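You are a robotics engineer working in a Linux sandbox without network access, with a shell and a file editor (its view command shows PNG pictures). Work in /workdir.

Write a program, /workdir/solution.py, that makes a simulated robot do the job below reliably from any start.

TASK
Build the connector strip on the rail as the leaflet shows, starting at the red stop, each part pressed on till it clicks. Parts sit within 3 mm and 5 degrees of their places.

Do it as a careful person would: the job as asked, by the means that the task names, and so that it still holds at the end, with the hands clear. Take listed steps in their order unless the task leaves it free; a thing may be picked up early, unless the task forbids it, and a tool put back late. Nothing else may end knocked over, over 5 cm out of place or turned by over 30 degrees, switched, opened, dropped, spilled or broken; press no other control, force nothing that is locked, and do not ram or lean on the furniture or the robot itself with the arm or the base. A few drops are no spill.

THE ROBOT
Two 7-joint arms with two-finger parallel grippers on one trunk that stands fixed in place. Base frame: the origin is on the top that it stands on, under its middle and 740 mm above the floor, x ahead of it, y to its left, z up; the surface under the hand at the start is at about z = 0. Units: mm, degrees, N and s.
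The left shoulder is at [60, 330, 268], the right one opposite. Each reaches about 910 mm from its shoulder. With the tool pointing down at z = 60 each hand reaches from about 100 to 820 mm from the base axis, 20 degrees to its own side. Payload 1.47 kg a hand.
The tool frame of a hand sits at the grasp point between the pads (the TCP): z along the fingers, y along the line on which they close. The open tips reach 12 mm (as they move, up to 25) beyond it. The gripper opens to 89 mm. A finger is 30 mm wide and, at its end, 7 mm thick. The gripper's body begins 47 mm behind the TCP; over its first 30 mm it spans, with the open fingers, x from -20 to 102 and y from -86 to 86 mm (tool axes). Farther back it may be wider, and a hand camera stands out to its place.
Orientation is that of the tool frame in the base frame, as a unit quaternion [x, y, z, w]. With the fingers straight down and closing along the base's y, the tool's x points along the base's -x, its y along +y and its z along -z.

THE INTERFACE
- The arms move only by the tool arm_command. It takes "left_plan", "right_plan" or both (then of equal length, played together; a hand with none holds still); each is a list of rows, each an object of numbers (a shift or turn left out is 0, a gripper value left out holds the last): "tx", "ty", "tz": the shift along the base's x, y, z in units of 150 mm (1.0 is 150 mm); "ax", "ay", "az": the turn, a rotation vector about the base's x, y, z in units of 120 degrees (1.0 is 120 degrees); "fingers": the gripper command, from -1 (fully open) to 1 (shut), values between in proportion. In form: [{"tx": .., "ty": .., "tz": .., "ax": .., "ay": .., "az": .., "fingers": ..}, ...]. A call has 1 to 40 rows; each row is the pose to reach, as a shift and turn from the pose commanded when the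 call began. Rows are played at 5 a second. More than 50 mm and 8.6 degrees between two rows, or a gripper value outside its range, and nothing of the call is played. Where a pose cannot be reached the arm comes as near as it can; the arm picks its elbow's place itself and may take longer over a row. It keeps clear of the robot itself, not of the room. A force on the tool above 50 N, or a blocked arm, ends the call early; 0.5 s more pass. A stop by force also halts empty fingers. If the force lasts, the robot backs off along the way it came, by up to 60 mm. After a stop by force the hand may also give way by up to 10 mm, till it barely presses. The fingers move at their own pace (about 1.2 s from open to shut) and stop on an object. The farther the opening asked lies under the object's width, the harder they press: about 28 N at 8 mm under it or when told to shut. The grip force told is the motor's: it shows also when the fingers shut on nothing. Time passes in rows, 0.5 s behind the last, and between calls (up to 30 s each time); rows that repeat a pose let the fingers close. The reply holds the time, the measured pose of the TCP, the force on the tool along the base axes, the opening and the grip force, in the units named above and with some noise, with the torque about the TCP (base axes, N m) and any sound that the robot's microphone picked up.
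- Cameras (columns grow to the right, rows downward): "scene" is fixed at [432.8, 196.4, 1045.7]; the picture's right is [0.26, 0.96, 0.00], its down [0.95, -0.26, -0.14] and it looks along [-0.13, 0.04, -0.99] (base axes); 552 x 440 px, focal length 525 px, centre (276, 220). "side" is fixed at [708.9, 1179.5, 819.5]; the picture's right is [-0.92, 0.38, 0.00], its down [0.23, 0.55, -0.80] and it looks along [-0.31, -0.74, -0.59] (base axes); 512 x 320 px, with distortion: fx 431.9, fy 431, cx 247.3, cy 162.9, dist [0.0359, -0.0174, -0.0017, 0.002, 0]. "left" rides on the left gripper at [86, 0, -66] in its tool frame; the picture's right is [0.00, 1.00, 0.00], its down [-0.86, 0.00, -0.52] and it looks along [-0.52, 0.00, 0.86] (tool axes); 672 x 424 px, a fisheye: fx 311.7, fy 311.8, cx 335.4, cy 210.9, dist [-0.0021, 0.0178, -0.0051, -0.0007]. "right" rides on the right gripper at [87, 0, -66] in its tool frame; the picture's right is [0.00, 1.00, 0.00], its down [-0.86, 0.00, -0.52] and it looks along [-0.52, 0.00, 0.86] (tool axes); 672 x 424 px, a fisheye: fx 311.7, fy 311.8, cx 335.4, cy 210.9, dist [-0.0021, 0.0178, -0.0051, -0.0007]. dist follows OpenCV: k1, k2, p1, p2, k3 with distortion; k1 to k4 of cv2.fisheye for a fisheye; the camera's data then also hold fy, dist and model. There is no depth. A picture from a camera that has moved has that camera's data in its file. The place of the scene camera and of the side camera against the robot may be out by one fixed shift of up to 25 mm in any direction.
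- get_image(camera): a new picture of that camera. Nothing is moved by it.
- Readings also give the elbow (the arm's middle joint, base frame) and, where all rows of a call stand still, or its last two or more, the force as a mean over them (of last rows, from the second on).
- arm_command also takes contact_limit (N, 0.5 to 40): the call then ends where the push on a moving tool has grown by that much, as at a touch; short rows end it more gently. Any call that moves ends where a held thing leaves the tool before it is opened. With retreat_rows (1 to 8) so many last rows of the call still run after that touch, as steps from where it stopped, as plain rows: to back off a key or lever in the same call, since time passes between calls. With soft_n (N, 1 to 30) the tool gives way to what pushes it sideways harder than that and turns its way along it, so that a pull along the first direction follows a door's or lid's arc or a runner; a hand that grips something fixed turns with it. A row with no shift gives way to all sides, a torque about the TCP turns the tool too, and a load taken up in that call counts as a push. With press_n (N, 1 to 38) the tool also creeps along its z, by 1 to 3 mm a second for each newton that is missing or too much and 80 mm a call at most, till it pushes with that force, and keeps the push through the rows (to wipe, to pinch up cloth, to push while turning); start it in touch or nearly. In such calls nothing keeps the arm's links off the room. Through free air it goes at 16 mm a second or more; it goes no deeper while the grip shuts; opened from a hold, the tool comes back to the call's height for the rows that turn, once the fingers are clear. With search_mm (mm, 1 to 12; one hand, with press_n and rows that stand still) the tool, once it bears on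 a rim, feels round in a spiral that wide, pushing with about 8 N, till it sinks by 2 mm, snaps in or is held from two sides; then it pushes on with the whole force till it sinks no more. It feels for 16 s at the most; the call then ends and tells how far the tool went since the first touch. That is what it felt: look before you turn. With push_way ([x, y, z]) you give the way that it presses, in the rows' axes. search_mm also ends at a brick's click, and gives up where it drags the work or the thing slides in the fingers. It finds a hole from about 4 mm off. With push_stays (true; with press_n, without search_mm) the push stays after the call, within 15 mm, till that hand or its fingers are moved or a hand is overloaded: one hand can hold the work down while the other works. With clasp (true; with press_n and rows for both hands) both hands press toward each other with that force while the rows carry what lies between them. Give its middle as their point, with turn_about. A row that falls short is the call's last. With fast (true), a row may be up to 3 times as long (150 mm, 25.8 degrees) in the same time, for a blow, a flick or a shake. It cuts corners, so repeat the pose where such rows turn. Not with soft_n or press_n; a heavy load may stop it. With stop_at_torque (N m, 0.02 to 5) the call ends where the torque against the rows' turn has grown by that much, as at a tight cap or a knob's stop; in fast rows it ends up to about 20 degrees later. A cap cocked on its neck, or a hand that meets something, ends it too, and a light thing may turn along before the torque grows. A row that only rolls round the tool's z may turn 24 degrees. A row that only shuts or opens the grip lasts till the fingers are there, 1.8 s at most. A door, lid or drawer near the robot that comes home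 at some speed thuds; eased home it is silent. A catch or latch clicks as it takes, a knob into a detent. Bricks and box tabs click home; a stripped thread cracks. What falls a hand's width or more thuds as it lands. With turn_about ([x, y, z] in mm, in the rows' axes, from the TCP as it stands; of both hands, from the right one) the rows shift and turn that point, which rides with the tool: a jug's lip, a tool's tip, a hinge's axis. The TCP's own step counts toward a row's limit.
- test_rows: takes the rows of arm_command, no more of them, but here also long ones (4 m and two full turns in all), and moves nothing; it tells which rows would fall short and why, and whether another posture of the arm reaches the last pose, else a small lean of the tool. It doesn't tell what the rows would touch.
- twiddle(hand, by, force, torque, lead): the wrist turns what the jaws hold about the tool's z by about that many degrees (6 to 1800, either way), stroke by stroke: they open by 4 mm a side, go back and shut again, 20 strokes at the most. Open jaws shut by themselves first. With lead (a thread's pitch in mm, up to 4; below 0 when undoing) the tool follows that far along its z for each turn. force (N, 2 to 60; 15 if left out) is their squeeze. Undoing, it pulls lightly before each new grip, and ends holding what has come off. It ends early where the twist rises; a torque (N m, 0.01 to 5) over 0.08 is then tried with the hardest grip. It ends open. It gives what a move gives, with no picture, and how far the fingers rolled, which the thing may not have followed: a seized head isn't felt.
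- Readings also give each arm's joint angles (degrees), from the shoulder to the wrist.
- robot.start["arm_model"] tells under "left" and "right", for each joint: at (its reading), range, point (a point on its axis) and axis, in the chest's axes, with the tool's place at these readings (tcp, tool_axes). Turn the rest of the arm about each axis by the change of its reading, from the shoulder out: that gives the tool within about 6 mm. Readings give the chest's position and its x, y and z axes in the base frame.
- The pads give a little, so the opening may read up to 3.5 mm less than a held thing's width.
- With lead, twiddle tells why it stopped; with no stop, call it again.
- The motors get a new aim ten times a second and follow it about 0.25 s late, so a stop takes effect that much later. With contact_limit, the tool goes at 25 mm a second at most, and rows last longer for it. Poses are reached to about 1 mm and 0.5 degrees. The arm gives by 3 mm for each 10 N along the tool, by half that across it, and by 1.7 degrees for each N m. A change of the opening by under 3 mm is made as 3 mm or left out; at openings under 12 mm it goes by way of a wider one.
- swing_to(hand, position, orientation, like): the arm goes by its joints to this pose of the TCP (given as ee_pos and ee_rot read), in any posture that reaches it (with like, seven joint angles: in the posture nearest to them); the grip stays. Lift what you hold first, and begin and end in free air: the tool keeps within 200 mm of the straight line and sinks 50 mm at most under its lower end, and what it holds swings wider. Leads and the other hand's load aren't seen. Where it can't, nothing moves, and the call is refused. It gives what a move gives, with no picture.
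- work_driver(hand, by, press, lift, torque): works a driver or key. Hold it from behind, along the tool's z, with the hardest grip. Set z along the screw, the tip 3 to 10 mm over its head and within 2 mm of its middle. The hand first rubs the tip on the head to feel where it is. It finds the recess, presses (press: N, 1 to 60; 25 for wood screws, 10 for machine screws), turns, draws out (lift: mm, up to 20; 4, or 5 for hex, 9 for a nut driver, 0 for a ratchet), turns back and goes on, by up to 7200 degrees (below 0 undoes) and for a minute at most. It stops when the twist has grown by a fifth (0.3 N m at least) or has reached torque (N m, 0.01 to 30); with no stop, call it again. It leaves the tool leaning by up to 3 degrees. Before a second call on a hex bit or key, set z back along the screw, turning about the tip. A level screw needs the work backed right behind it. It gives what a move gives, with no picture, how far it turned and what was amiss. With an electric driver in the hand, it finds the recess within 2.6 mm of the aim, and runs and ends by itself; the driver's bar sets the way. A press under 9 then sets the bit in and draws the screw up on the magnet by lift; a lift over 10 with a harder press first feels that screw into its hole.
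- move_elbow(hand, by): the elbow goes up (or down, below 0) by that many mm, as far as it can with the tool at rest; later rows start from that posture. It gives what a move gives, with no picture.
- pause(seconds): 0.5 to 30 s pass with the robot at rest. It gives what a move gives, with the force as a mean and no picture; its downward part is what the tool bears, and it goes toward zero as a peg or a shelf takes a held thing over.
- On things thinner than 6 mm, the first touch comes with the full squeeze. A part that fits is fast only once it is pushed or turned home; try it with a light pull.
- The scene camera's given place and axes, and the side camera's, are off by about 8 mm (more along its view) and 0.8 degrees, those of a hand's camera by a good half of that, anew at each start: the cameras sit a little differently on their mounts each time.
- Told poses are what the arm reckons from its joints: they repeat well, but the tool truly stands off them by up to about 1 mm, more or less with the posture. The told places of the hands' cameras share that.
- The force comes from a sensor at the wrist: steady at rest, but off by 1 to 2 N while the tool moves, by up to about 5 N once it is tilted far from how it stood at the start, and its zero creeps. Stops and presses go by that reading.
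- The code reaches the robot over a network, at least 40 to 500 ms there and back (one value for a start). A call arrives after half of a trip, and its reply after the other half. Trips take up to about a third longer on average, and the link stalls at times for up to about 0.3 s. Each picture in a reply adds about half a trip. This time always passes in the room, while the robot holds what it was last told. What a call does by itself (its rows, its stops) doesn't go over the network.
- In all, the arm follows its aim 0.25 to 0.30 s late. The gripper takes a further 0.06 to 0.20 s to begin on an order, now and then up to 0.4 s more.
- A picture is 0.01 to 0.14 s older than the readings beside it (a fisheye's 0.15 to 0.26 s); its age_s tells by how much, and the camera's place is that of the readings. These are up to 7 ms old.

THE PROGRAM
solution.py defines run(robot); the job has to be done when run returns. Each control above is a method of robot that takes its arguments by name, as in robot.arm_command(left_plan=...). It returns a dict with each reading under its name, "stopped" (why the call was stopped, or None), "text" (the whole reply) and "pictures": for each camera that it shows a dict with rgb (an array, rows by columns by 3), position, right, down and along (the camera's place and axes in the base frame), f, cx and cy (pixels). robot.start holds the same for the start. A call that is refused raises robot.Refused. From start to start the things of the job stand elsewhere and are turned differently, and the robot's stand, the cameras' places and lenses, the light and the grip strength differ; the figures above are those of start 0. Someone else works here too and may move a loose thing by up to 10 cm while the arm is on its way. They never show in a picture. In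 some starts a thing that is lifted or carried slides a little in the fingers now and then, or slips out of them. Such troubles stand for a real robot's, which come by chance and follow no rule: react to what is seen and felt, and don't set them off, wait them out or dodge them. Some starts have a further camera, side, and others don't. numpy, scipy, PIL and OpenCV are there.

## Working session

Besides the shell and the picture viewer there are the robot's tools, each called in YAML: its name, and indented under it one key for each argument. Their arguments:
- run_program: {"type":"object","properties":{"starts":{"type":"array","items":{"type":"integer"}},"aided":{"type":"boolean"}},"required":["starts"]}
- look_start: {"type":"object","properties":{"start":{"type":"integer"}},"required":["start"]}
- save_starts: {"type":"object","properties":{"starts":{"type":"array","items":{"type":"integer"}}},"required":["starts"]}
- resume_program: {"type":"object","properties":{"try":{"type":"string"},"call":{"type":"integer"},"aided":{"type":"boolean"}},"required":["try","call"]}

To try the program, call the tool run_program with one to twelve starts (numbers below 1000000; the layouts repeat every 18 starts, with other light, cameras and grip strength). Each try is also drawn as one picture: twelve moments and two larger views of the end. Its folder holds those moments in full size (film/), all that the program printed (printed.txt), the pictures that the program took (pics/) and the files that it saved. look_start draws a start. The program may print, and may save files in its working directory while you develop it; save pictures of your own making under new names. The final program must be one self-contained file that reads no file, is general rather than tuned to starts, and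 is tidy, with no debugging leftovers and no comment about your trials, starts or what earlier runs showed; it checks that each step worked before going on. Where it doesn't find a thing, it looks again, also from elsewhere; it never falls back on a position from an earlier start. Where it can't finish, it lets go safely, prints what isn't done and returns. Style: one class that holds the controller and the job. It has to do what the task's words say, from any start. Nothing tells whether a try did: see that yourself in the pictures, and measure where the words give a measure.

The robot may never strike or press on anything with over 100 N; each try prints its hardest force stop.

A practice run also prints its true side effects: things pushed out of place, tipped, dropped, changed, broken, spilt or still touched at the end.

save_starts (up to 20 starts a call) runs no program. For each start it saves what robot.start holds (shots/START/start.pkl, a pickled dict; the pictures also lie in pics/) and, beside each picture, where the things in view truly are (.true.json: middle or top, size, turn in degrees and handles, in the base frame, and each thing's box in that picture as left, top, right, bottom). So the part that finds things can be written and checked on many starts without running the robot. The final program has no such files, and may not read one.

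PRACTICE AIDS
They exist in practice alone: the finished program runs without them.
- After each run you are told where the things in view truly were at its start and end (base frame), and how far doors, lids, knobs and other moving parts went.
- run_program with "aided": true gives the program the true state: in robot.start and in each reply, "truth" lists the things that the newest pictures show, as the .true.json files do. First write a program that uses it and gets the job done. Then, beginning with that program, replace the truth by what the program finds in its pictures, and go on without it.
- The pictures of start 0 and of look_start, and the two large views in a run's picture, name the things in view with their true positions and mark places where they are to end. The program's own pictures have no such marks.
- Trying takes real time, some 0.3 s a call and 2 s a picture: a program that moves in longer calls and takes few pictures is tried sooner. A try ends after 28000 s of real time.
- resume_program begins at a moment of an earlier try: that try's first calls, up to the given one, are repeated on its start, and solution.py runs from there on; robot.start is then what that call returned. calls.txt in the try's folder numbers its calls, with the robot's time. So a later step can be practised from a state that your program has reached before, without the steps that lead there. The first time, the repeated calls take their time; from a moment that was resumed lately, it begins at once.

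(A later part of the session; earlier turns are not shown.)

```bash
cd /workdir && cat src/30_class.py
```

```text
Setback = RuntimeError  # a step went wrong; the job goes on from a new look


class StripBuilder:
    """The controller of both arms and the job."""

    def __init__(self, robot):
        self.robot = robot
        self.now = robot.start
        chest = np.array(robot.start["chest position"], float)
        self.arms = {hand: make_arm(robot.start["arm_model"][hand], chest, side)
                     for hand, side in zip(HANDS, (-1, 1))}
        self.random = np.random.default_rng(0)
        self.mounts, self.rail_by_hand, self.parking = {}, {}, {}
        self.rail = self.leaflet = self.held = self.working = None
        self.holder = None  # in the rail's frame
        self.loose, self.good_places = [], []
        self.done = 0  # steps
        self.surveyed = self.clicked = False

    # Readings

    def pose(self, hand):
        pose = shift(np.array(self.now[hand + "_ee_pos"], float))
        pose[:3, :3] = Rotation.from_quat(self.now[hand + "_ee_rot"]).as_matrix()
        return pose

    def joints(self, hand):
        return np.radians(self.now[hand + "_joint angles"])

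    def opening(self, hand):
        return self.now[hand + "_opening"]

    def force(self, hand):
        return np.array(self.now[hand + "_wrist_force"], float)

    # The room

    def trunk(self):
        """The mast between the arms and the column under each shoulder."""
        things = [solids([(0, 0, 0, 0, 0, 30), (0, 0, 0, 0, 30, 90)], radius=(52, 38)),
                  solids([(-105, 70, -28, 28, 80, 128)], radius=6),
                  solids([(0, 0, 0, 0, 0, 900)], shift(0, 0, 115) @ turn("y", -14.6), 30)]
        for arm in self.arms.values():
            things.append(solids([(0, 0, 0, 0, 0, 150), (0, 0, 0, 0, -10, 8), (-75, 0, 0, 0, 20, 50)],
                                 shift(*arm.shoulder[:2]), (56, 65, 28)))
        return np.vstack(things)

    def furniture(self):
        """What stands round the bench top, and the leaflet; room for it while it is not found."""
        if self.rail is None:
            return NOTHING
        return np.vstack([solids(SURROUNDINGS, self.rail),
                          solids([(-360, 330, 170, 470, 0, 275)], self.rail) if self.leaflet is None
                          else solids([LEAFLET], self.leaflet @ turn("x", -LEAFLET_LEAN))])

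    def jigs(self):
        """The rail on its plate, with the stop, and the holder."""
        return np.vstack([solids([PLATE, RAIL, STOP], self.rail), NOTHING if self.holder is None
                          else solids([HOLDER, HOLDER_LUGS], self.rail @ self.holder)])

    def slot(self, kind):
        """The pose of a part that stands in its slot of the holder."""
        along, _, _, yaw = SHAPES[kind].slot
        return self.rail @ self.holder @ shift(along, 0, SLOT_FLOOR) @ turn("z", yaw)

    def seat(self, step):
        kind, along, height = STEPS[step]
        return self.rail @ shift(along, 0, height) @ turn("z", 0 if "bridge" in kind else -90)

    def strip(self, first=0, last=None):
        """The parts that are home, or those of some steps."""
        return np.vstack([NOTHING] + [solids(SHAPES[STEPS[step][0]].boxes[:2], self.seat(step))
                                      for step in range(first, self.done if last is None else last)])

    def others(self, part):
        """The loose parts but one."""
        return np.vstack([NOTHING] + [solids(SHAPES[other.kind].boxes, other.pose)
                                      for other in self.loose if other is not part])

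    def arm_solids(self, hand, margin, joints=None):
        joints = self.joints(hand) if joints is None else joints
        balls = self.arm_balls(hand, joints, self.opening(hand))[0]
        balls = balls[balls[:, 3] > 8]
        return solids(np.repeat(balls[:, :3], 2, axis=1), radius=balls[:, 3] + margin)

    def obstacles(self, hand, without=None, at_once=False):
        """Everything that this hand's arm has to keep off, now or once the other is parked."""
        top, other = 0 if self.surveyed else 66, HANDS[hand == "left"]
        things = [solids([(-3000, 3000, -3000, 3000, -500, top)]), self.furniture(), self.trunk(),
                  self.arm_solids(other, 15, None if at_once else self.parking[other][0])]
        if self.rail is not None:
            things += [self.jigs(), self.strip()]
        return np.vstack(things + [self.others(without)])

    def hand_balls(self, opening, held=None):
        balls = [BODY_BALLS, finger_balls(opening)]
        if held is not None:
            points = carry(held.pose, corners(SHAPES[held.kind].boxes).reshape(-1, 3))
            balls.append(np.column_stack([points, np.full(len(points), 2.0)]))
        return np.vstack(balls)

    def arm_balls(self, hand, joints, opening, held=None):
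        """For each row of joints: the balls of the arm, then those of the hand."""
        arm, tool = self.arms[hand], self.hand_balls(opening, held)
        links = link_poses(arm, joints)
        riders = links[:, ARM_BALLS[:, 0].astype(int) - 1]
        centres = np.concatenate([
            np.einsum("nkab,kb->nka", riders[..., :3, :3], arm.balls) + riders[..., :3, 3],
            carry(links[:, 6] @ arm.tool, tool[:, :3])], 1)
        radii = np.broadcast_to(np.r_[ARM_BALLS[:, 4], tool[:, 3]], centres.shape[:2])
        return np.concatenate([centres, radii[..., None]], 2)

    def hand_room(self, poses, opening, things):
        """The least gap between the hand and the things, at each tool pose."""
        balls = self.hand_balls(opening)
        return (distance(carry(poses, balls[:, :3]), things) - balls[:, 3]).min(-1)

    def arm_room(self, hand, joints, opening, things, held=None, links_only=False):
        """The least gap of the arm to the things and to itself, for each row of joints."""
        balls = self.arm_balls(hand, joints, opening, held)
        count, body = len(ARM_BALLS), len(BODY_BALLS)
        moving = balls[:, 3:count if links_only else None]
        gaps = distance(moving[..., :3], things) - moving[..., 3]
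        gaps[:, :count - 3] -= 6

        def between(first, second):
            apart = np.linalg.norm(first[:, :, None, :3] - second[:, None, :, :3], axis=-1)
            return (apart - first[:, :, None, 3] - second[:, None, :, 3]).min((1, 2))

        front = balls[:, 15:][:, balls[0, 15:, 3] > 8]
        return np.minimum.reduce([gaps.min(1), between(balls[:, :8], front),
                                  between(balls[:, 8:17], balls[:, count + 2:count + body]) + 10])

    # Planning

    def stations(self, hand, goals, away, opening, things, least=0.5):
        """The tool poses among the goals that this arm can come to in a straight line from
        the shift away: for each its index, its cost and the joints at the line's far end."""
        goals = np.array(goals).reshape(-1, 4, 4)
        away = np.broadcast_to(away, (len(goals), 3))
        index = np.arange(len(goals))
        for part in (0, 0.1, 0.25, 0.5, 1) if away.any() else (0,):
            poses = goals[index].copy()
            poses[:, :3, 3] += away[index] * part
            index = index[self.hand_room(poses, opening, things) > least]
        if not len(index):
            return []
        first, which = postures(self.arms[hand], goals[index], (0, -35, 35, -70, 70))
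        index, joints, room = index[which], first, np.full(len(first), 40.0)
        for part in (0, 0.5, 1) if away.any() else (0,):
            if not len(index):
                return []
            poses = goals[index].copy()
            poses[:, :3, 3] += away[index] * part
            joints, reached = solve_joints(self.arms[hand], poses, joints)
            room = np.minimum(room, self.arm_room(hand, joints, opening, things, links_only=True))
            keep = reached & within_limits(joints) & (room > 4)
            index, joints, first, room = index[keep], joints[keep], first[keep], room[keep]
        if not len(index):
            return []
        spare = np.minimum(np.minimum(first, joints) - JOINT_ROOM[:, 0],
                           JOINT_ROOM[:, 1] - np.maximum(first, joints)).min(1)
        sweep = np.abs(joints - first).max(1)
        costs = (0.5 * np.abs(first[:, 2]) + 0.4 * np.abs(first[:, 4]) + 3 * sweep
                 + 0.25 * np.abs(joints - self.joints(hand)).max(1) * (hand == self.working)
                 + 5 * np.maximum(0, 0.25 - spare) + (40 - room) / 20)
        found = {}
        for row in np.argsort(costs):
            if sweep[row] < 0.6 and index[row] not in found:
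                found[index[row]] = Record(hand=hand, index=index[row], cost=costs[row],
                                           joints=joints[row], pose=goals[index[row]],
                                           away=away[index[row]])
        return list(found.values())

    def route(self, hand, goal):
        """Rows of joints that lead to the goal in straight, free lines; None if there are none."""
        arm, start, things = self.arms[hand], self.joints(hand), self.obstacles(hand, at_once=True)

        def room(joints):
            return self.arm_room(hand, joints, self.opening(hand), things, self.held)

        ends = room(np.array([start, goal]))
        if ends[1] < 0:
            return None

        def free(first, last):
            steps = int(np.abs(last - first) @ JOINT_SWEEP) + 3
            path = np.linspace(first, last, steps)
            needed = np.minimum.reduce([ends[0] - 2 + 40 * np.abs(path - start).max(1),
                                        ends[1] - 2 + 40 * np.abs(path - goal).max(1),
                                        np.full(steps, 18.0)])
            order = np.argsort(np.arange(steps) * 0.618 % 1)
            return all((room(path[rows]) > needed[rows]).all()
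                       for rows in np.split(order, [10, 50]) if len(rows))

        if free(start, goal):
            return [goal]
        pair = np.array([start, goal])
        for rise in (50, 110, 200):
            lifted, reached = solve_joints(arm, shift(0, 0, rise) @ tool_poses(arm, pair), pair)
            lifted = np.where((reached & within_limits(lifted))[:, None], lifted, pair)
            for path in ([lifted.mean(0)], [lifted[0]], [lifted[1]], list(lifted)):
                if all(free(a, b) for a, b in zip([start] + path, path + [goal])):
                    return path + [goal]
        path = self.explore(start, goal, free, lambda rows: rows[
            (room(rows) > 22) & (tool_poses(arm, rows)[:, 2, 3] < 650)])
        legs = []
        while path is not None and len(path) > 1:
            path = path[next(at for at in range(len(path) - 1, 0, -1)
                             if at == 1 or free(path[0], path[at])):]
            legs.append(path[0])
        return legs or None

    def explore(self, start, goal, free, clear):
        """Grows a tree of free lines from each end till the two meet; the way along them."""
        trees = [[[start]], [[goal]]]
        for attempt in range(400):
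            own, other = trees if attempt % 2 else trees[::-1]
            aim = self.random.uniform(*JOINT_ROOM.T)
            branch = min(own, key=lambda branch: np.abs(branch[-1] - aim) @ JOINT_SWEEP)
            steps = branch[-1] + (aim - branch[-1]) * self.random.uniform(0, 0.6, (12, 7))
            step = next((row for row in clear(steps)[:3] if free(branch[-1], row)), None)
            if step is not None:
                own.append(branch + [step])
                for meeting in sorted(other, key=lambda branch: np.abs(branch[-1] - step) @ JOINT_SWEEP)[:2]:
                    if free(step, meeting[-1]):
                        way = own[-1] + meeting[::-1]
                        return way if attempt % 2 else way[::-1]
        return None

    # Motion

    def act(self, control, **arguments):
        """Calls a control that moves the robot; true if it ran to its end."""
        self.now = getattr(self.robot, control)(**arguments)
        self.clicked |= any(line.startswith("heard") and ("snap" in line or "click" in line)
                            for line in self.now["text"].splitlines())
        if self.held is not None and self.opening(self.working) < self.held.width - 5:
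            self.held = None
            raise Setback("the part slipped out of the fingers")
        return not self.now["stopped"] and "out of reach" not in self.now["text"]

    def drive(self, hand, by, twist=np.zeros(3), step=25.0, opening=None, rest=0, **options):
        """Shifts and turns the tool's aim in a straight line."""
        count = int(np.clip(np.ceil(max(np.linalg.norm(by) / step, np.linalg.norm(twist) / 6)),
                            1, 40 - rest))
        rows = []
        for part in np.minimum(1, np.arange(1, count + rest + 1) / count):
            values = np.r_[by / 150, twist / 120] * part
            rows.append(dict(zip(("tx", "ty", "tz", "ax", "ay", "az"), values.tolist())))
            if opening is not None:
                rows[-1]["fingers"] = float(np.clip(1 - 2 * opening / FULL_OPENING, -1, 1))
        return self.act("arm_command", **{hand + "_plan": rows}, **options)

    def move(self, hand, goal, step=25.0, **options):
        """Takes the tool in a straight line to a pose."""
        return self.drive(hand, *difference(self.pose(hand), goal), step, **options)

    def settle(self, hand, goal, within=0.35):
        """Corrects the tool's pose till it reads right."""
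        for gain in (1, 0.8, 0.7, 0.6):
            by, twist = difference(self.pose(hand), goal)
            if np.linalg.norm(by * (1, 1, 0.4)) < within and np.linalg.norm(twist) < 1.5 * within:
                break
            self.drive(hand, gain * by, gain * twist, 10, rest=1)

    def set_fingers(self, hand, opening):
        self.drive(hand, np.zeros(3), opening=opening, rest=1)

    def swing(self, hand, goal):
        """Goes by the joints, in pieces short enough for the tool to stay near its line."""
        arm, start = self.arms[hand], self.joints(hand)
        for pieces in range(1, 7):
            path = tool_poses(arm, np.linspace(start, goal, 8 * pieces + 1))[:, :3, 3]
            legs = [path[at:at + 9] for at in range(0, 8 * pieces, 8)]
            if all(np.linalg.norm(leg - np.linspace(leg[0], leg[-1], 9), axis=1).max() < 110
                   and leg[:, 2].min() > leg[[0, -1], 2].min() - 30 for leg in legs):
                break
        for joints in np.linspace(start, goal, pieces + 1)[1:]:
            pose = tool_poses(arm, joints)[0]
            if not self.act("swing_to", hand=hand, position=pose[:3, 3].tolist(),
                            orientation=Rotation.from_matrix(pose[:3, :3]).as_quat().tolist(),
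                            like=np.degrees(joints).tolist()):
                raise Setback("the arm was stopped on its way")

    def travel(self, hand, goal):
        """Takes the arm to a row of joints round everything; false if it finds no way."""
        path = self.route(hand, goal)
        try:
            for joints in path or []:
                self.swing(hand, joints)
        except self.robot.Refused:
            return False
        return path is not None

    def choose_parking(self):
        """Ranks the postures in which each arm is least in the way of the other."""
        rows = np.radians([(heading, lean, 0, bend, 0, 180 - bend - lean, 0)
                           for heading in range(-150, 151, 15)
                           for lean, bend in ((-50, 131), (-30, 112), (-10, 100), (10, 85))])
        things = np.vstack([self.furniture(), self.trunk()])
        for hand, other in zip(HANDS, HANDS[::-1]):
            room = self.arm_room(hand, rows, FULL_OPENING, things)
            balls = self.arm_balls(hand, rows, FULL_OPENING)[:, 3:len(ARM_BALLS) + 1, :3]
            spots = [self.arms[other].shoulder, *carry(self.rail, [(0, 80, 250), (0, 0, 450)])]
            apart = sum(np.linalg.norm(balls - spot, axis=2).min(1) for spot in spots)
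            x, y, _ = carry(np.linalg.inv(self.rail), balls[:, -1]).T
            trespass = (y > BENCH[2] - 100) * np.maximum(0, np.abs(x) - BENCH[1] + 40)
            costs = 10 * np.maximum(0, 66 - room) + 3 * trespass - apart
            self.parking[hand] = rows[np.argsort(costs)[:12]]

    def park(self, hand):
        """Takes the arm out of the way; a posture that there is no way to is struck off."""
        while np.abs(self.parking[hand][0] - self.joints(hand))[:6].max() > 0.15:
            if self.travel(hand, np.r_[self.parking[hand][0, :6], np.clip(self.joints(hand)[6], -2, 2)]):
                return
            if len(self.parking[hand]) == 1:
                raise Setback(f"the {hand} arm cannot get out of the way")
            self.parking[hand] = self.parking[hand][1:]

    def use(self, hand):
        """Makes this hand the working one; the other gets out of its way."""
        if self.working != hand:
            self.park(HANDS[hand == "left"])
            self.working = hand
        if hand not in self.mounts:
            self.calibrate(hand)
        self.rail = self.rail_by_hand[hand]
```

```bash
cd /workdir && cat src/35_look.py src/40_grasp.py
```

```text
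    # Looking

    def picture(self, camera, picture=None):
        """A new view, or one of a given picture, in which the robot and the leaflet are hidden."""
        picture = picture or self.robot.get_image(camera=camera)["pictures"][camera]
        view = make_view(picture, self.mounts.get(camera, np.eye(4)))
        things = [self.trunk()] + [self.arm_solids(hand, 4) for hand in HANDS if hand != camera]
        if camera in HANDS:
            opening, tool = self.opening(camera), self.pose(camera)
            half, tip = opening / 2, tip_reach(opening)
            finger = np.array([(-16.5, 16.5, half - 1, half + 10, tip - 22, tip + 1.5),
                               (-17, 17, half - 1, half + 22, tip - 50, tip - 18),
                               (-22, 22, half - 3, half + 45, -110, tip - 48)])
            things += [solids(finger, tool), solids(finger, tool @ turn("z", 180)),
                       solids([(-30, 30, -65, 65, -140, -47)], tool)]
            things.append(self.arm_solids(camera, 4)[:12])
        if self.leaflet is not None:
            things.append(self.furniture()[-1:])
        view.screens = np.vstack(things)
        hide(view, view.screens)
        return view

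    def viewpoints(self, hand, target, ranges, slants):
        """Stations from which this hand's camera has a spot in the clear part of its picture."""
        lens = frame((0, 1, 0), (-0.518, 0, 0.855), (86, 0, -66)) @ turn("x", 10)
        goals = [shift(target) @ turn("z", heading) @ turn("x", 180 - slant) @ turn("z", roll)
                 @ shift(0, 0, -reach) @ np.linalg.inv(lens)
                 for reach in ranges for slant in slants
                 for heading in range(0, 360, 60 if slant else 360) for roll in range(0, 360, 45)]
        things = self.obstacles(hand)
        screens = np.vstack([self.trunk(), self.furniture()])
        found = self.stations(hand, goals, np.zeros(3), self.opening(hand), things, 22)
        for station in found:
            station.eye = (station.pose @ lens)[:3, 3]
        return [station for station in found
                if not blocked(station.eye, target + UP * 10, screens, 12)]

    def visit(self, stations):
        """Goes to the cheapest of the stations that there is a way to, and returns it."""
        for station in sorted(stations, key=lambda station: station.cost)[:6]:
            if self.travel(station.hand, station.joints):
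                return station
        return None

    def sight(self, hand):
        """A view through the hand's camera once it has come to rest."""
        self.act("pause", seconds=0.5)
        return self.picture(hand)

    def look_at(self, hand, target, ranges, slants=(0, 25)):
        """A view of a spot through this hand's camera; None if the arm cannot get there."""
        return self.visit(self.viewpoints(hand, target, ranges, slants)) and self.sight(hand)

    def views_around(self, hand, target, ranges, slants):
        """Views of a spot, each as unlike the ones before as is convenient."""
        stations, visited = self.viewpoints(hand, target, ranges, slants), []
        costs = [station.cost for station in stations]
        while True:
            for station, cost in zip(stations, costs):
                novelty = min([np.linalg.norm(station.eye - other.eye) / 50 + np.linalg.norm(
                    difference(station.pose, other.pose)[1]) / 30 for other in visited], default=0)
                station.cost = 0.6 * cost - novelty + 0.3 * np.abs(station.joints - self.joints(hand)).max()
            visited.append(self.visit(stations))
            if visited[-1] is None:
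                return
            yield self.sight(hand)

    def first_views(self):
        """Views from the start, then from both hands raised and turned this way and that."""
        pictures = self.robot.start["pictures"]
        views = {camera: self.picture(camera, picture) for camera, picture in pictures.items()}
        for hand in HANDS:
            rise = shift(0, 0, max(0, 370 - self.pose(hand)[2, 3]))
            self.move(hand, rise @ self.pose(hand), 45, opening=FULL_OPENING)
        yield from sorted(views.items())
        for hand in HANDS:
            home = self.pose(hand)
            away = -np.sign(self.joints(hand)[6]) * self.arms[hand].axes[6, 2]
            for roll in (0, 70, 140):
                self.move(hand, home @ turn("z", roll * away) @ turn("y", 35), 45, rest=2)
                yield hand, self.picture(hand)
            self.move(hand, home @ turn("z", 140 * away), 45)
            yield "scene", self.picture("scene")

    def find_rail(self):
        """Finds the rail and the leaflet roughly."""
        looks, hand_views = looks_of_fixtures(), []
        for camera, view in self.first_views():
            hand_views += [view] * (camera in HANDS)
            if self.rail is None:
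                rail, mark = locate([view], looks["rail"], shift(350), (400, 600, 180), self.random)
                self.rail = rail if mark > 0.66 else None
            if self.rail is not None and len(hand_views) > 1:
                leaflet, mark = locate(hand_views, looks["leaflet"], self.rail @ shift(0, 260),
                                       (300, 160, 40), self.random)
                if mark > 0.7:
                    self.leaflet = leaflet
                    return self.choose_parking()
        raise Setback("the rail or the leaflet was not found")

    def find_holder(self, hand):
        """Finds the holder from above, then its slots from close by."""
        for spot in ((150, 60, 0), (-150, 60, 0), (0, -100, 0)):
            view = self.look_at(hand, carry(self.rail, spot), (340,))
            if view is None:
                continue
            hide(view, self.jigs(), ("pale", "black"), 3)
            holder, mark = locate([view], looks_of_fixtures()["holder"], self.rail @ shift(spot),
                                  (300, 250, 90), self.random)
            if mark < 0.6:
                continue
            for slants in ((0,), (20,), (35,)):
                close = self.look_at(hand, holder[:3, 3], (200,), slants)
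                pose = close and find_slots(close, holder)
                if pose is not None:
                    self.holder = np.linalg.inv(self.rail) @ pose
                    return [view, close]
        raise Setback("the holder was not found")

    def calibrate(self, hand):
        """Finds how this hand's camera sits on its mount, and the rail's exact place as this
        arm reckons it, from the plate's four screws seen from several sides."""
        view = self.look_at(hand, self.rail[:3, 3], (330,))
        if view is None:
            raise Setback(f"the {hand} hand cannot look at the rail")
        if not self.rail_by_hand:
            self.rail, _ = locate([view], looks_of_fixtures()["rail"], self.rail, (60, 60, 10), self.random)
        views = [view]
        for view in itertools.islice(self.views_around(hand, self.rail[:3, 3], (190, 240), (0, 18, 36)), 10):
            views.append(view)
            if len(views) >= 5:
                mount, rail, count, miss = adjust_mount(views, self.rail, self.random)
                if count >= 18 and miss < 0.8:
                    self.mounts[hand], self.rail_by_hand[hand] = mount, rail
                    return
        raise Setback(f"the {hand} hand's camera could not be checked on the rail's screws")

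    def wanted(self):
        """The kinds of the parts that are not home yet and whose place is not known."""
        kinds = [step[0] for step in STEPS[self.done:]]
        for part in self.loose + [self.held] * (self.held is not None):
            if part.kind in kinds:
                kinds.remove(part.kind)
        return kinds

    def mask_surroundings(self, view):
        """Hides what could be taken for a loose part: fixtures, the strip, what is off the bench."""
        left, right, front, back = BENCH
        hide(view, self.jigs(), ("pale", "black"), 2)
        hide(view, np.vstack([solids([STOP], self.rail), self.strip()]), margin=2)
        hide(view, solids([(-9e4, left + 25, -9e4, 9e4, -9, 1), (right - 25, 9e4, -9e4, 9e4, -9, 1),
                           (-9e4, 9e4, -9e4, front + 15, -9, 1), (-9e4, 9e4, back - 25, 9e4, -9, 1)],
                          self.rail))
        if self.held is not None:
            held = solids(SHAPES[self.held.kind].boxes, self.tips(self.working), 5)
            view.screens = np.vstack([view.screens, held])
            hide(view, held)

    def agreement(self, view, kind, pose):
        """How much of a part at this pose would show, and how much of that has its colours."""
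        pixels = project(view, carry(pose, corners(SHAPES[kind].boxes).reshape(-1, 3)))
        if not in_picture(view, pixels).all():
            return 0.0, 0.0
        eye, (rows, columns) = view.pose[:3, 3], np.nonzero(silhouette(view, kind, pose))
        points = eye + rays(view, np.column_stack([columns, rows])) * (np.linalg.norm(pose[:3, 3] - eye) - 25)
        labels = view.labels[rows, columns]
        shown = labels[(labels != HIDDEN) & ~blocked(eye, points, np.vstack([view.screens, self.strip()]))]
        return len(shown) / max(len(labels), 1), np.isin(shown, own_colours(kind)).sum() / max(len(shown), 1)

    def notice(self, view, measured=None):
        """Brings the list of loose parts up to date with what this view shows."""
        self.mask_surroundings(view)
        eye, explained = view.pose[:3, 3], np.zeros(view.labels.shape, np.uint8)
        for part in list(self.loose):
            shown, agrees = self.agreement(view, part.kind, part.pose)
            reach = np.linalg.norm(middle_of(part) - eye)
            plain = (part is not measured and reach < min(520, 2.2 * eye[2])
                     and not blocked(eye, middle_of(part), self.others(part), 8))
            if plain and shown > 0.6 and agrees < 0.4:
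                self.forget(part)
            elif not plain or shown < 0.85 or agrees > 0.7 and reach > 0.6 * part.reach:
                explained |= silhouette(view, part.kind, part.pose)
        explained = cv2.dilate(explained, np.ones((5, 5), np.uint8)) > 0
        kinds = {step[0] for step in STEPS[self.done:]}
        for colour in sorted({SHAPES[kind].colour for kind in kinds}):
            same = sorted(kind for kind in kinds if SHAPES[kind].colour == colour)
            own = (view.labels == COLOURS.index(colour)) & ~explained
            own = cv2.morphologyEx(own.astype(np.uint8), cv2.MORPH_OPEN, np.ones((3, 3), np.uint8))
            count, blobs, sizes, centres = cv2.connectedComponentsWithStats(own)
            for number in range(1, count):
                spot = on_level(view, centres[number], 10)
                reach = np.linalg.norm(spot - eye)
                area = sizes[number, cv2.CC_STAT_AREA] * (reach / view.focal[0]) ** 2
                if not 170 < area < 6000 or reach > 560 or eye[2] < 0.5 * reach:
                    continue
                blob = blobs == number
                blob |= (cv2.dilate(blob.astype(np.uint8), np.ones((3, 3), np.uint8),
                                    iterations=int(13 * view.focal[0] / reach)) > 0
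                         ) & np.isin(view.labels, own_colours(same[0])[1:]) & ~explained
                part = match_blob(view, blob, same)
                if part and part.mark > 0.68 and self.agreement(view, part.kind, part.pose)[0] > 0.6:
                    part.reach, part.inspected = reach, False
                    self.record(part)

    def record(self, part):
        """Adds a part to the list, in place of what was thought to lie there."""
        self.loose = [other for other in self.loose
                      if np.linalg.norm(middle_of(other) - middle_of(part))
                      > (24 if SHAPES[other.kind].colour == SHAPES[part.kind].colour else 10)] + [part]
        same = [other for other in self.loose if other.kind == part.kind]
        if len(same) > [step[0] for step in STEPS[self.done:]].count(part.kind):
            self.forget(max(same, key=lambda other: other.reach / 1000 - other.mark
                            - 0.15 * (other is part)))

    def forget(self, part):
        self.loose = [other for other in self.loose if other is not part]

    def survey(self, near):
        """Looks over the bench, from a spot outward, till every part is accounted for."""
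        cells = carry(self.rail, patch(-500, 500, -260, 400, 0, 55))
        cells = cells[distance(cells + UP * 10, np.vstack([self.furniture(), self.trunk()])) > 12]
        for ranges, slants in (((340,), (0, 22)), ((230,), (20, 40))):
            unseen = np.ones(len(cells), bool)
            while self.wanted() and unseen.any():
                costs = np.linalg.norm(cells - near, axis=1) + 1e6 * ~unseen
                cell = costs.argmin()
                crowd = unseen & (np.linalg.norm(cells - cells[cell], axis=1) < 170)
                target, view = cells[crowd].mean(0) if crowd.sum() > 3 else cells[cell], None
                for hand in sorted(HANDS, key=lambda hand: hand != self.working):
                    if view is None and self.viewpoints(hand, target, ranges, slants):
                        self.use(hand)
                        view = self.look_at(hand, target, ranges, slants)
                unseen &= np.linalg.norm(cells - cells[cell], axis=1) > 60
                if view is not None:
                    self.notice(view)
                    around = cells[:, None] + rim(0, 0, 0, 0, 8, 30, 1)
                    clear = in_picture(view, project(view, around)).all(1)
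                    clear &= ~blocked(view.pose[:3, 3], around, view.screens).any(1)
                    unseen &= ~(clear & (np.linalg.norm(cells - view.pose[:3, 3], axis=1) < 1.35 * ranges[0]))
        self.surveyed = True

    def screened(self, view, part):
        """The view, told what else may stand in front of a part."""
        screens = np.vstack([view.screens, self.jigs(), self.strip(), self.others(part)])
        return Record(**{**vars(view), "screens": screens})

    def may_lean(self, part):
        """Whether a part is so near something else that it may rest on it."""
        things = np.vstack([self.jigs(), self.strip(), self.trunk(), self.furniture(), self.others(part)])
        return not part.inspected and distance(carry(part.pose, EDGES[part.kind][0]), things).min() < 3

    def inspect(self, part):
        """Measures a part from several sides, in whatever way it leans."""
        part.inspected, sight = True, (middle_of(part), (165, 210), (0, 20, 40))
        for hand in sorted(HANDS, key=lambda hand: hand != self.working):
            if len(self.viewpoints(hand, *sight)) > 5:
                self.use(hand)
                views = [self.screened(view, part)
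                         for view in itertools.islice(self.views_around(hand, *sight), 3)]
                middle, axes = middle_of(part), ((1, 0, 0), (0, 1, 0))
                guesses = [part.pose] + [shift(middle + 3 * UP) @ turn(axis, lean) @ shift(-middle) @ part.pose
                                         for axis in axes for lean in (-15, 15)]
                pose, support = max((fit(views, part.kind, guess, (5, 5, 5, 15, 15, 10)) for guess in guesses),
                                    key=lambda result: result[1])
                if support > 0.45:
                    part.pose = pose
                return

    # Choosing grips and places

    def holds(self, hand, poses, grips, without, spare=0.0, slanting=False):
        """Stations for every grip on a part at every pose, each marked with both. The hand
        comes from straight above or, slanting, along its fingers."""
        things, found = self.obstacles(hand, without), []
        for width in {grip.width for grip in grips} if poses else ():
            pairs = [(pose, grip) for pose in poses for grip in grips if grip.width == width]
            goals = np.array([shift(UP * spare) @ pose @ grip.tool for pose, grip in pairs])
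            away = (0.3 * UP - 0.75 * goals[:, :3, 2] if slanting else UP) * HOVER
            for station in self.stations(hand, goals, away, width + GAPE, things):
                station.place, station.grip = pairs[station.index]
                station.spare = spare
                station.cost += station.grip.cost + 0.5 * slanting
                found.append(station)
        return found

    def picks(self, part, grips):
        """All the ways in which a hand can take a part where it is."""
        found = []
        for hand, slanting in itertools.product(HANDS, (False, True)):
            left = [grip for grip in grips if not any(p.hand == hand and p.grip is grip for p in found)]
            found += self.holds(hand, [part.pose, part.pose @ turn("z", 180)], left, None, 0.0, slanting)
        return found

    def free_places(self, part, rest, near, count):
        """Poses for a part that rests in a given way at clear spots of the bench: those that
        have served before, then new ones, mostly near a given spot."""
        known = [place for way, place in self.good_places if way == round(rest[2, 2])][-8:]
        spots = near + self.random.normal(0, 190, (count * 15, 3))
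        places = known + [shift(x, y) @ turn("z", self.random.uniform(0, 360)) for x, y, _ in spots]
        spots = np.array(places)[:, :3, 3]
        left, right, front, back = BENCH
        local = carry(np.linalg.inv(self.rail), spots)[:, :2]
        clear = ((local > (left + 130, front + 100)) & (local < (right - 130, back))).all(1)
        things = self.obstacles(self.working, part)[1:]
        clear &= np.minimum(distance(spots + UP * 5, things), distance(spots + UP * 90, things)) > 58
        return [Record(level=place, pose=place @ rest) for place, free in zip(places, clear) if free][:count]

    def remember(self, target):
        """Notes the places on a target's way to the seat, to be tried first next time."""
        while target.then is not None:
            if target.level is not None and all(target.level is not place for _, place in self.good_places):
                self.good_places.append((round(target.pose[2, 2]), target.level))
            target = target.then

    def hand_cost(self, hand, before):
        return 1.5 * (hand != before) + 1.5 * (hand not in self.mounts)

    def transfers(self, part, picks, targets, spare):
        """For each pick the best put with its hand and grip at one of the targets, cheapest
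        first. A target is a pose with the cost of the rest of the way and the hand for it."""
        found = []
        for hand in HANDS:
            own = sorted((pick for pick in picks if pick.hand == hand), key=lambda pick: pick.cost)
            grips = list({id(pick.grip): pick.grip for pick in own}.values())[:12]
            puts = self.holds(hand, [target.pose for target in targets], grips, part, spare)
            for put in puts:
                put.target = next(target for target in targets if target.pose is put.place)
                put.cost += put.target.cost + self.hand_cost(put.target.hand or hand, hand)
            for pick in own:
                options = [Record(pick=pick, put=put, cost=pick.cost + put.cost
                                  + 0.5 * np.abs(pick.joints - put.joints).max()
                                  + np.linalg.norm(pick.pose[:3, 3] - put.pose[:3, 3]) / 350)
                           for put in puts if put.grip is pick.grip]
                found += sorted(options, key=lambda option: option.cost)[:1]
        return sorted(found, key=lambda option: option.cost)

    def plan(self, part, step):
        """The ways to bring a part nearer to its seat, best first: straight there if it stands,
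        else stood up on the bench or in the holder, else laid where that can be done."""
        kind, twin = part.kind, turn("z", 180)
        upright, handling = seating_grips(kind), handling_grips(kind)
        standing = [grip for grip in handling if grip.stands]
        seat = self.seat(step)
        near = (2 * seat[:3, 3] + part.pose[:3, 3]) / 3
        picks = self.picks(part, upright + handling)

        def from_here(targets, spare, grips):
            usable = [pick for pick in picks if any(pick.grip is grip for grip in grips)]
            options = self.transfers(part, usable, targets, spare)
            return sorted(options, key=lambda option: option.cost
                          + self.hand_cost(option.pick.hand, self.working))

        def by_way_of(places, grips, targets, spare):
            """Those of the places from which a target can be reached, as targets themselves."""
            poses = [place.pose for place in places]
            onward = [pick for hand in HANDS for pick in self.holds(hand, poses, grips, part)]
            useful = []
            for option in self.transfers(part, onward, targets, spare):
                place = next(place for place in places if place.pose is option.pick.place)
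                if not hasattr(place, "then"):
                    place.cost, place.hand, place.then = option.cost, option.pick.hand, option.put.target
                    useful.append(place)
            return useful[:20]

        home = [Record(pose=seat, cost=0.0, hand=None, then=None)]
        options = from_here(home, 0.0, upright) if step == self.done else []
        spare = SHORT_OF_SLOT if SHAPES[kind].slot else 0.0
        for count in (25, 70, 200) if picks else ():
            if options:
                break
            places = ([Record(level=None, pose=self.slot(kind))] if spare
                      else self.free_places(part, np.eye(4), near, count))
            stands = by_way_of(places, upright, home, 0.0)
            stands += [Record(**{**vars(stand), "pose": stand.pose @ twin}) for stand in stands]
            options = from_here(stands, spare, handling + upright)
            if not options and stands:
                places = self.free_places(part, resting_poses(kind)[0], near, 2 * count)
                options = from_here(by_way_of(places, standing, stands, spare), 0.0, handling)
        return options
```

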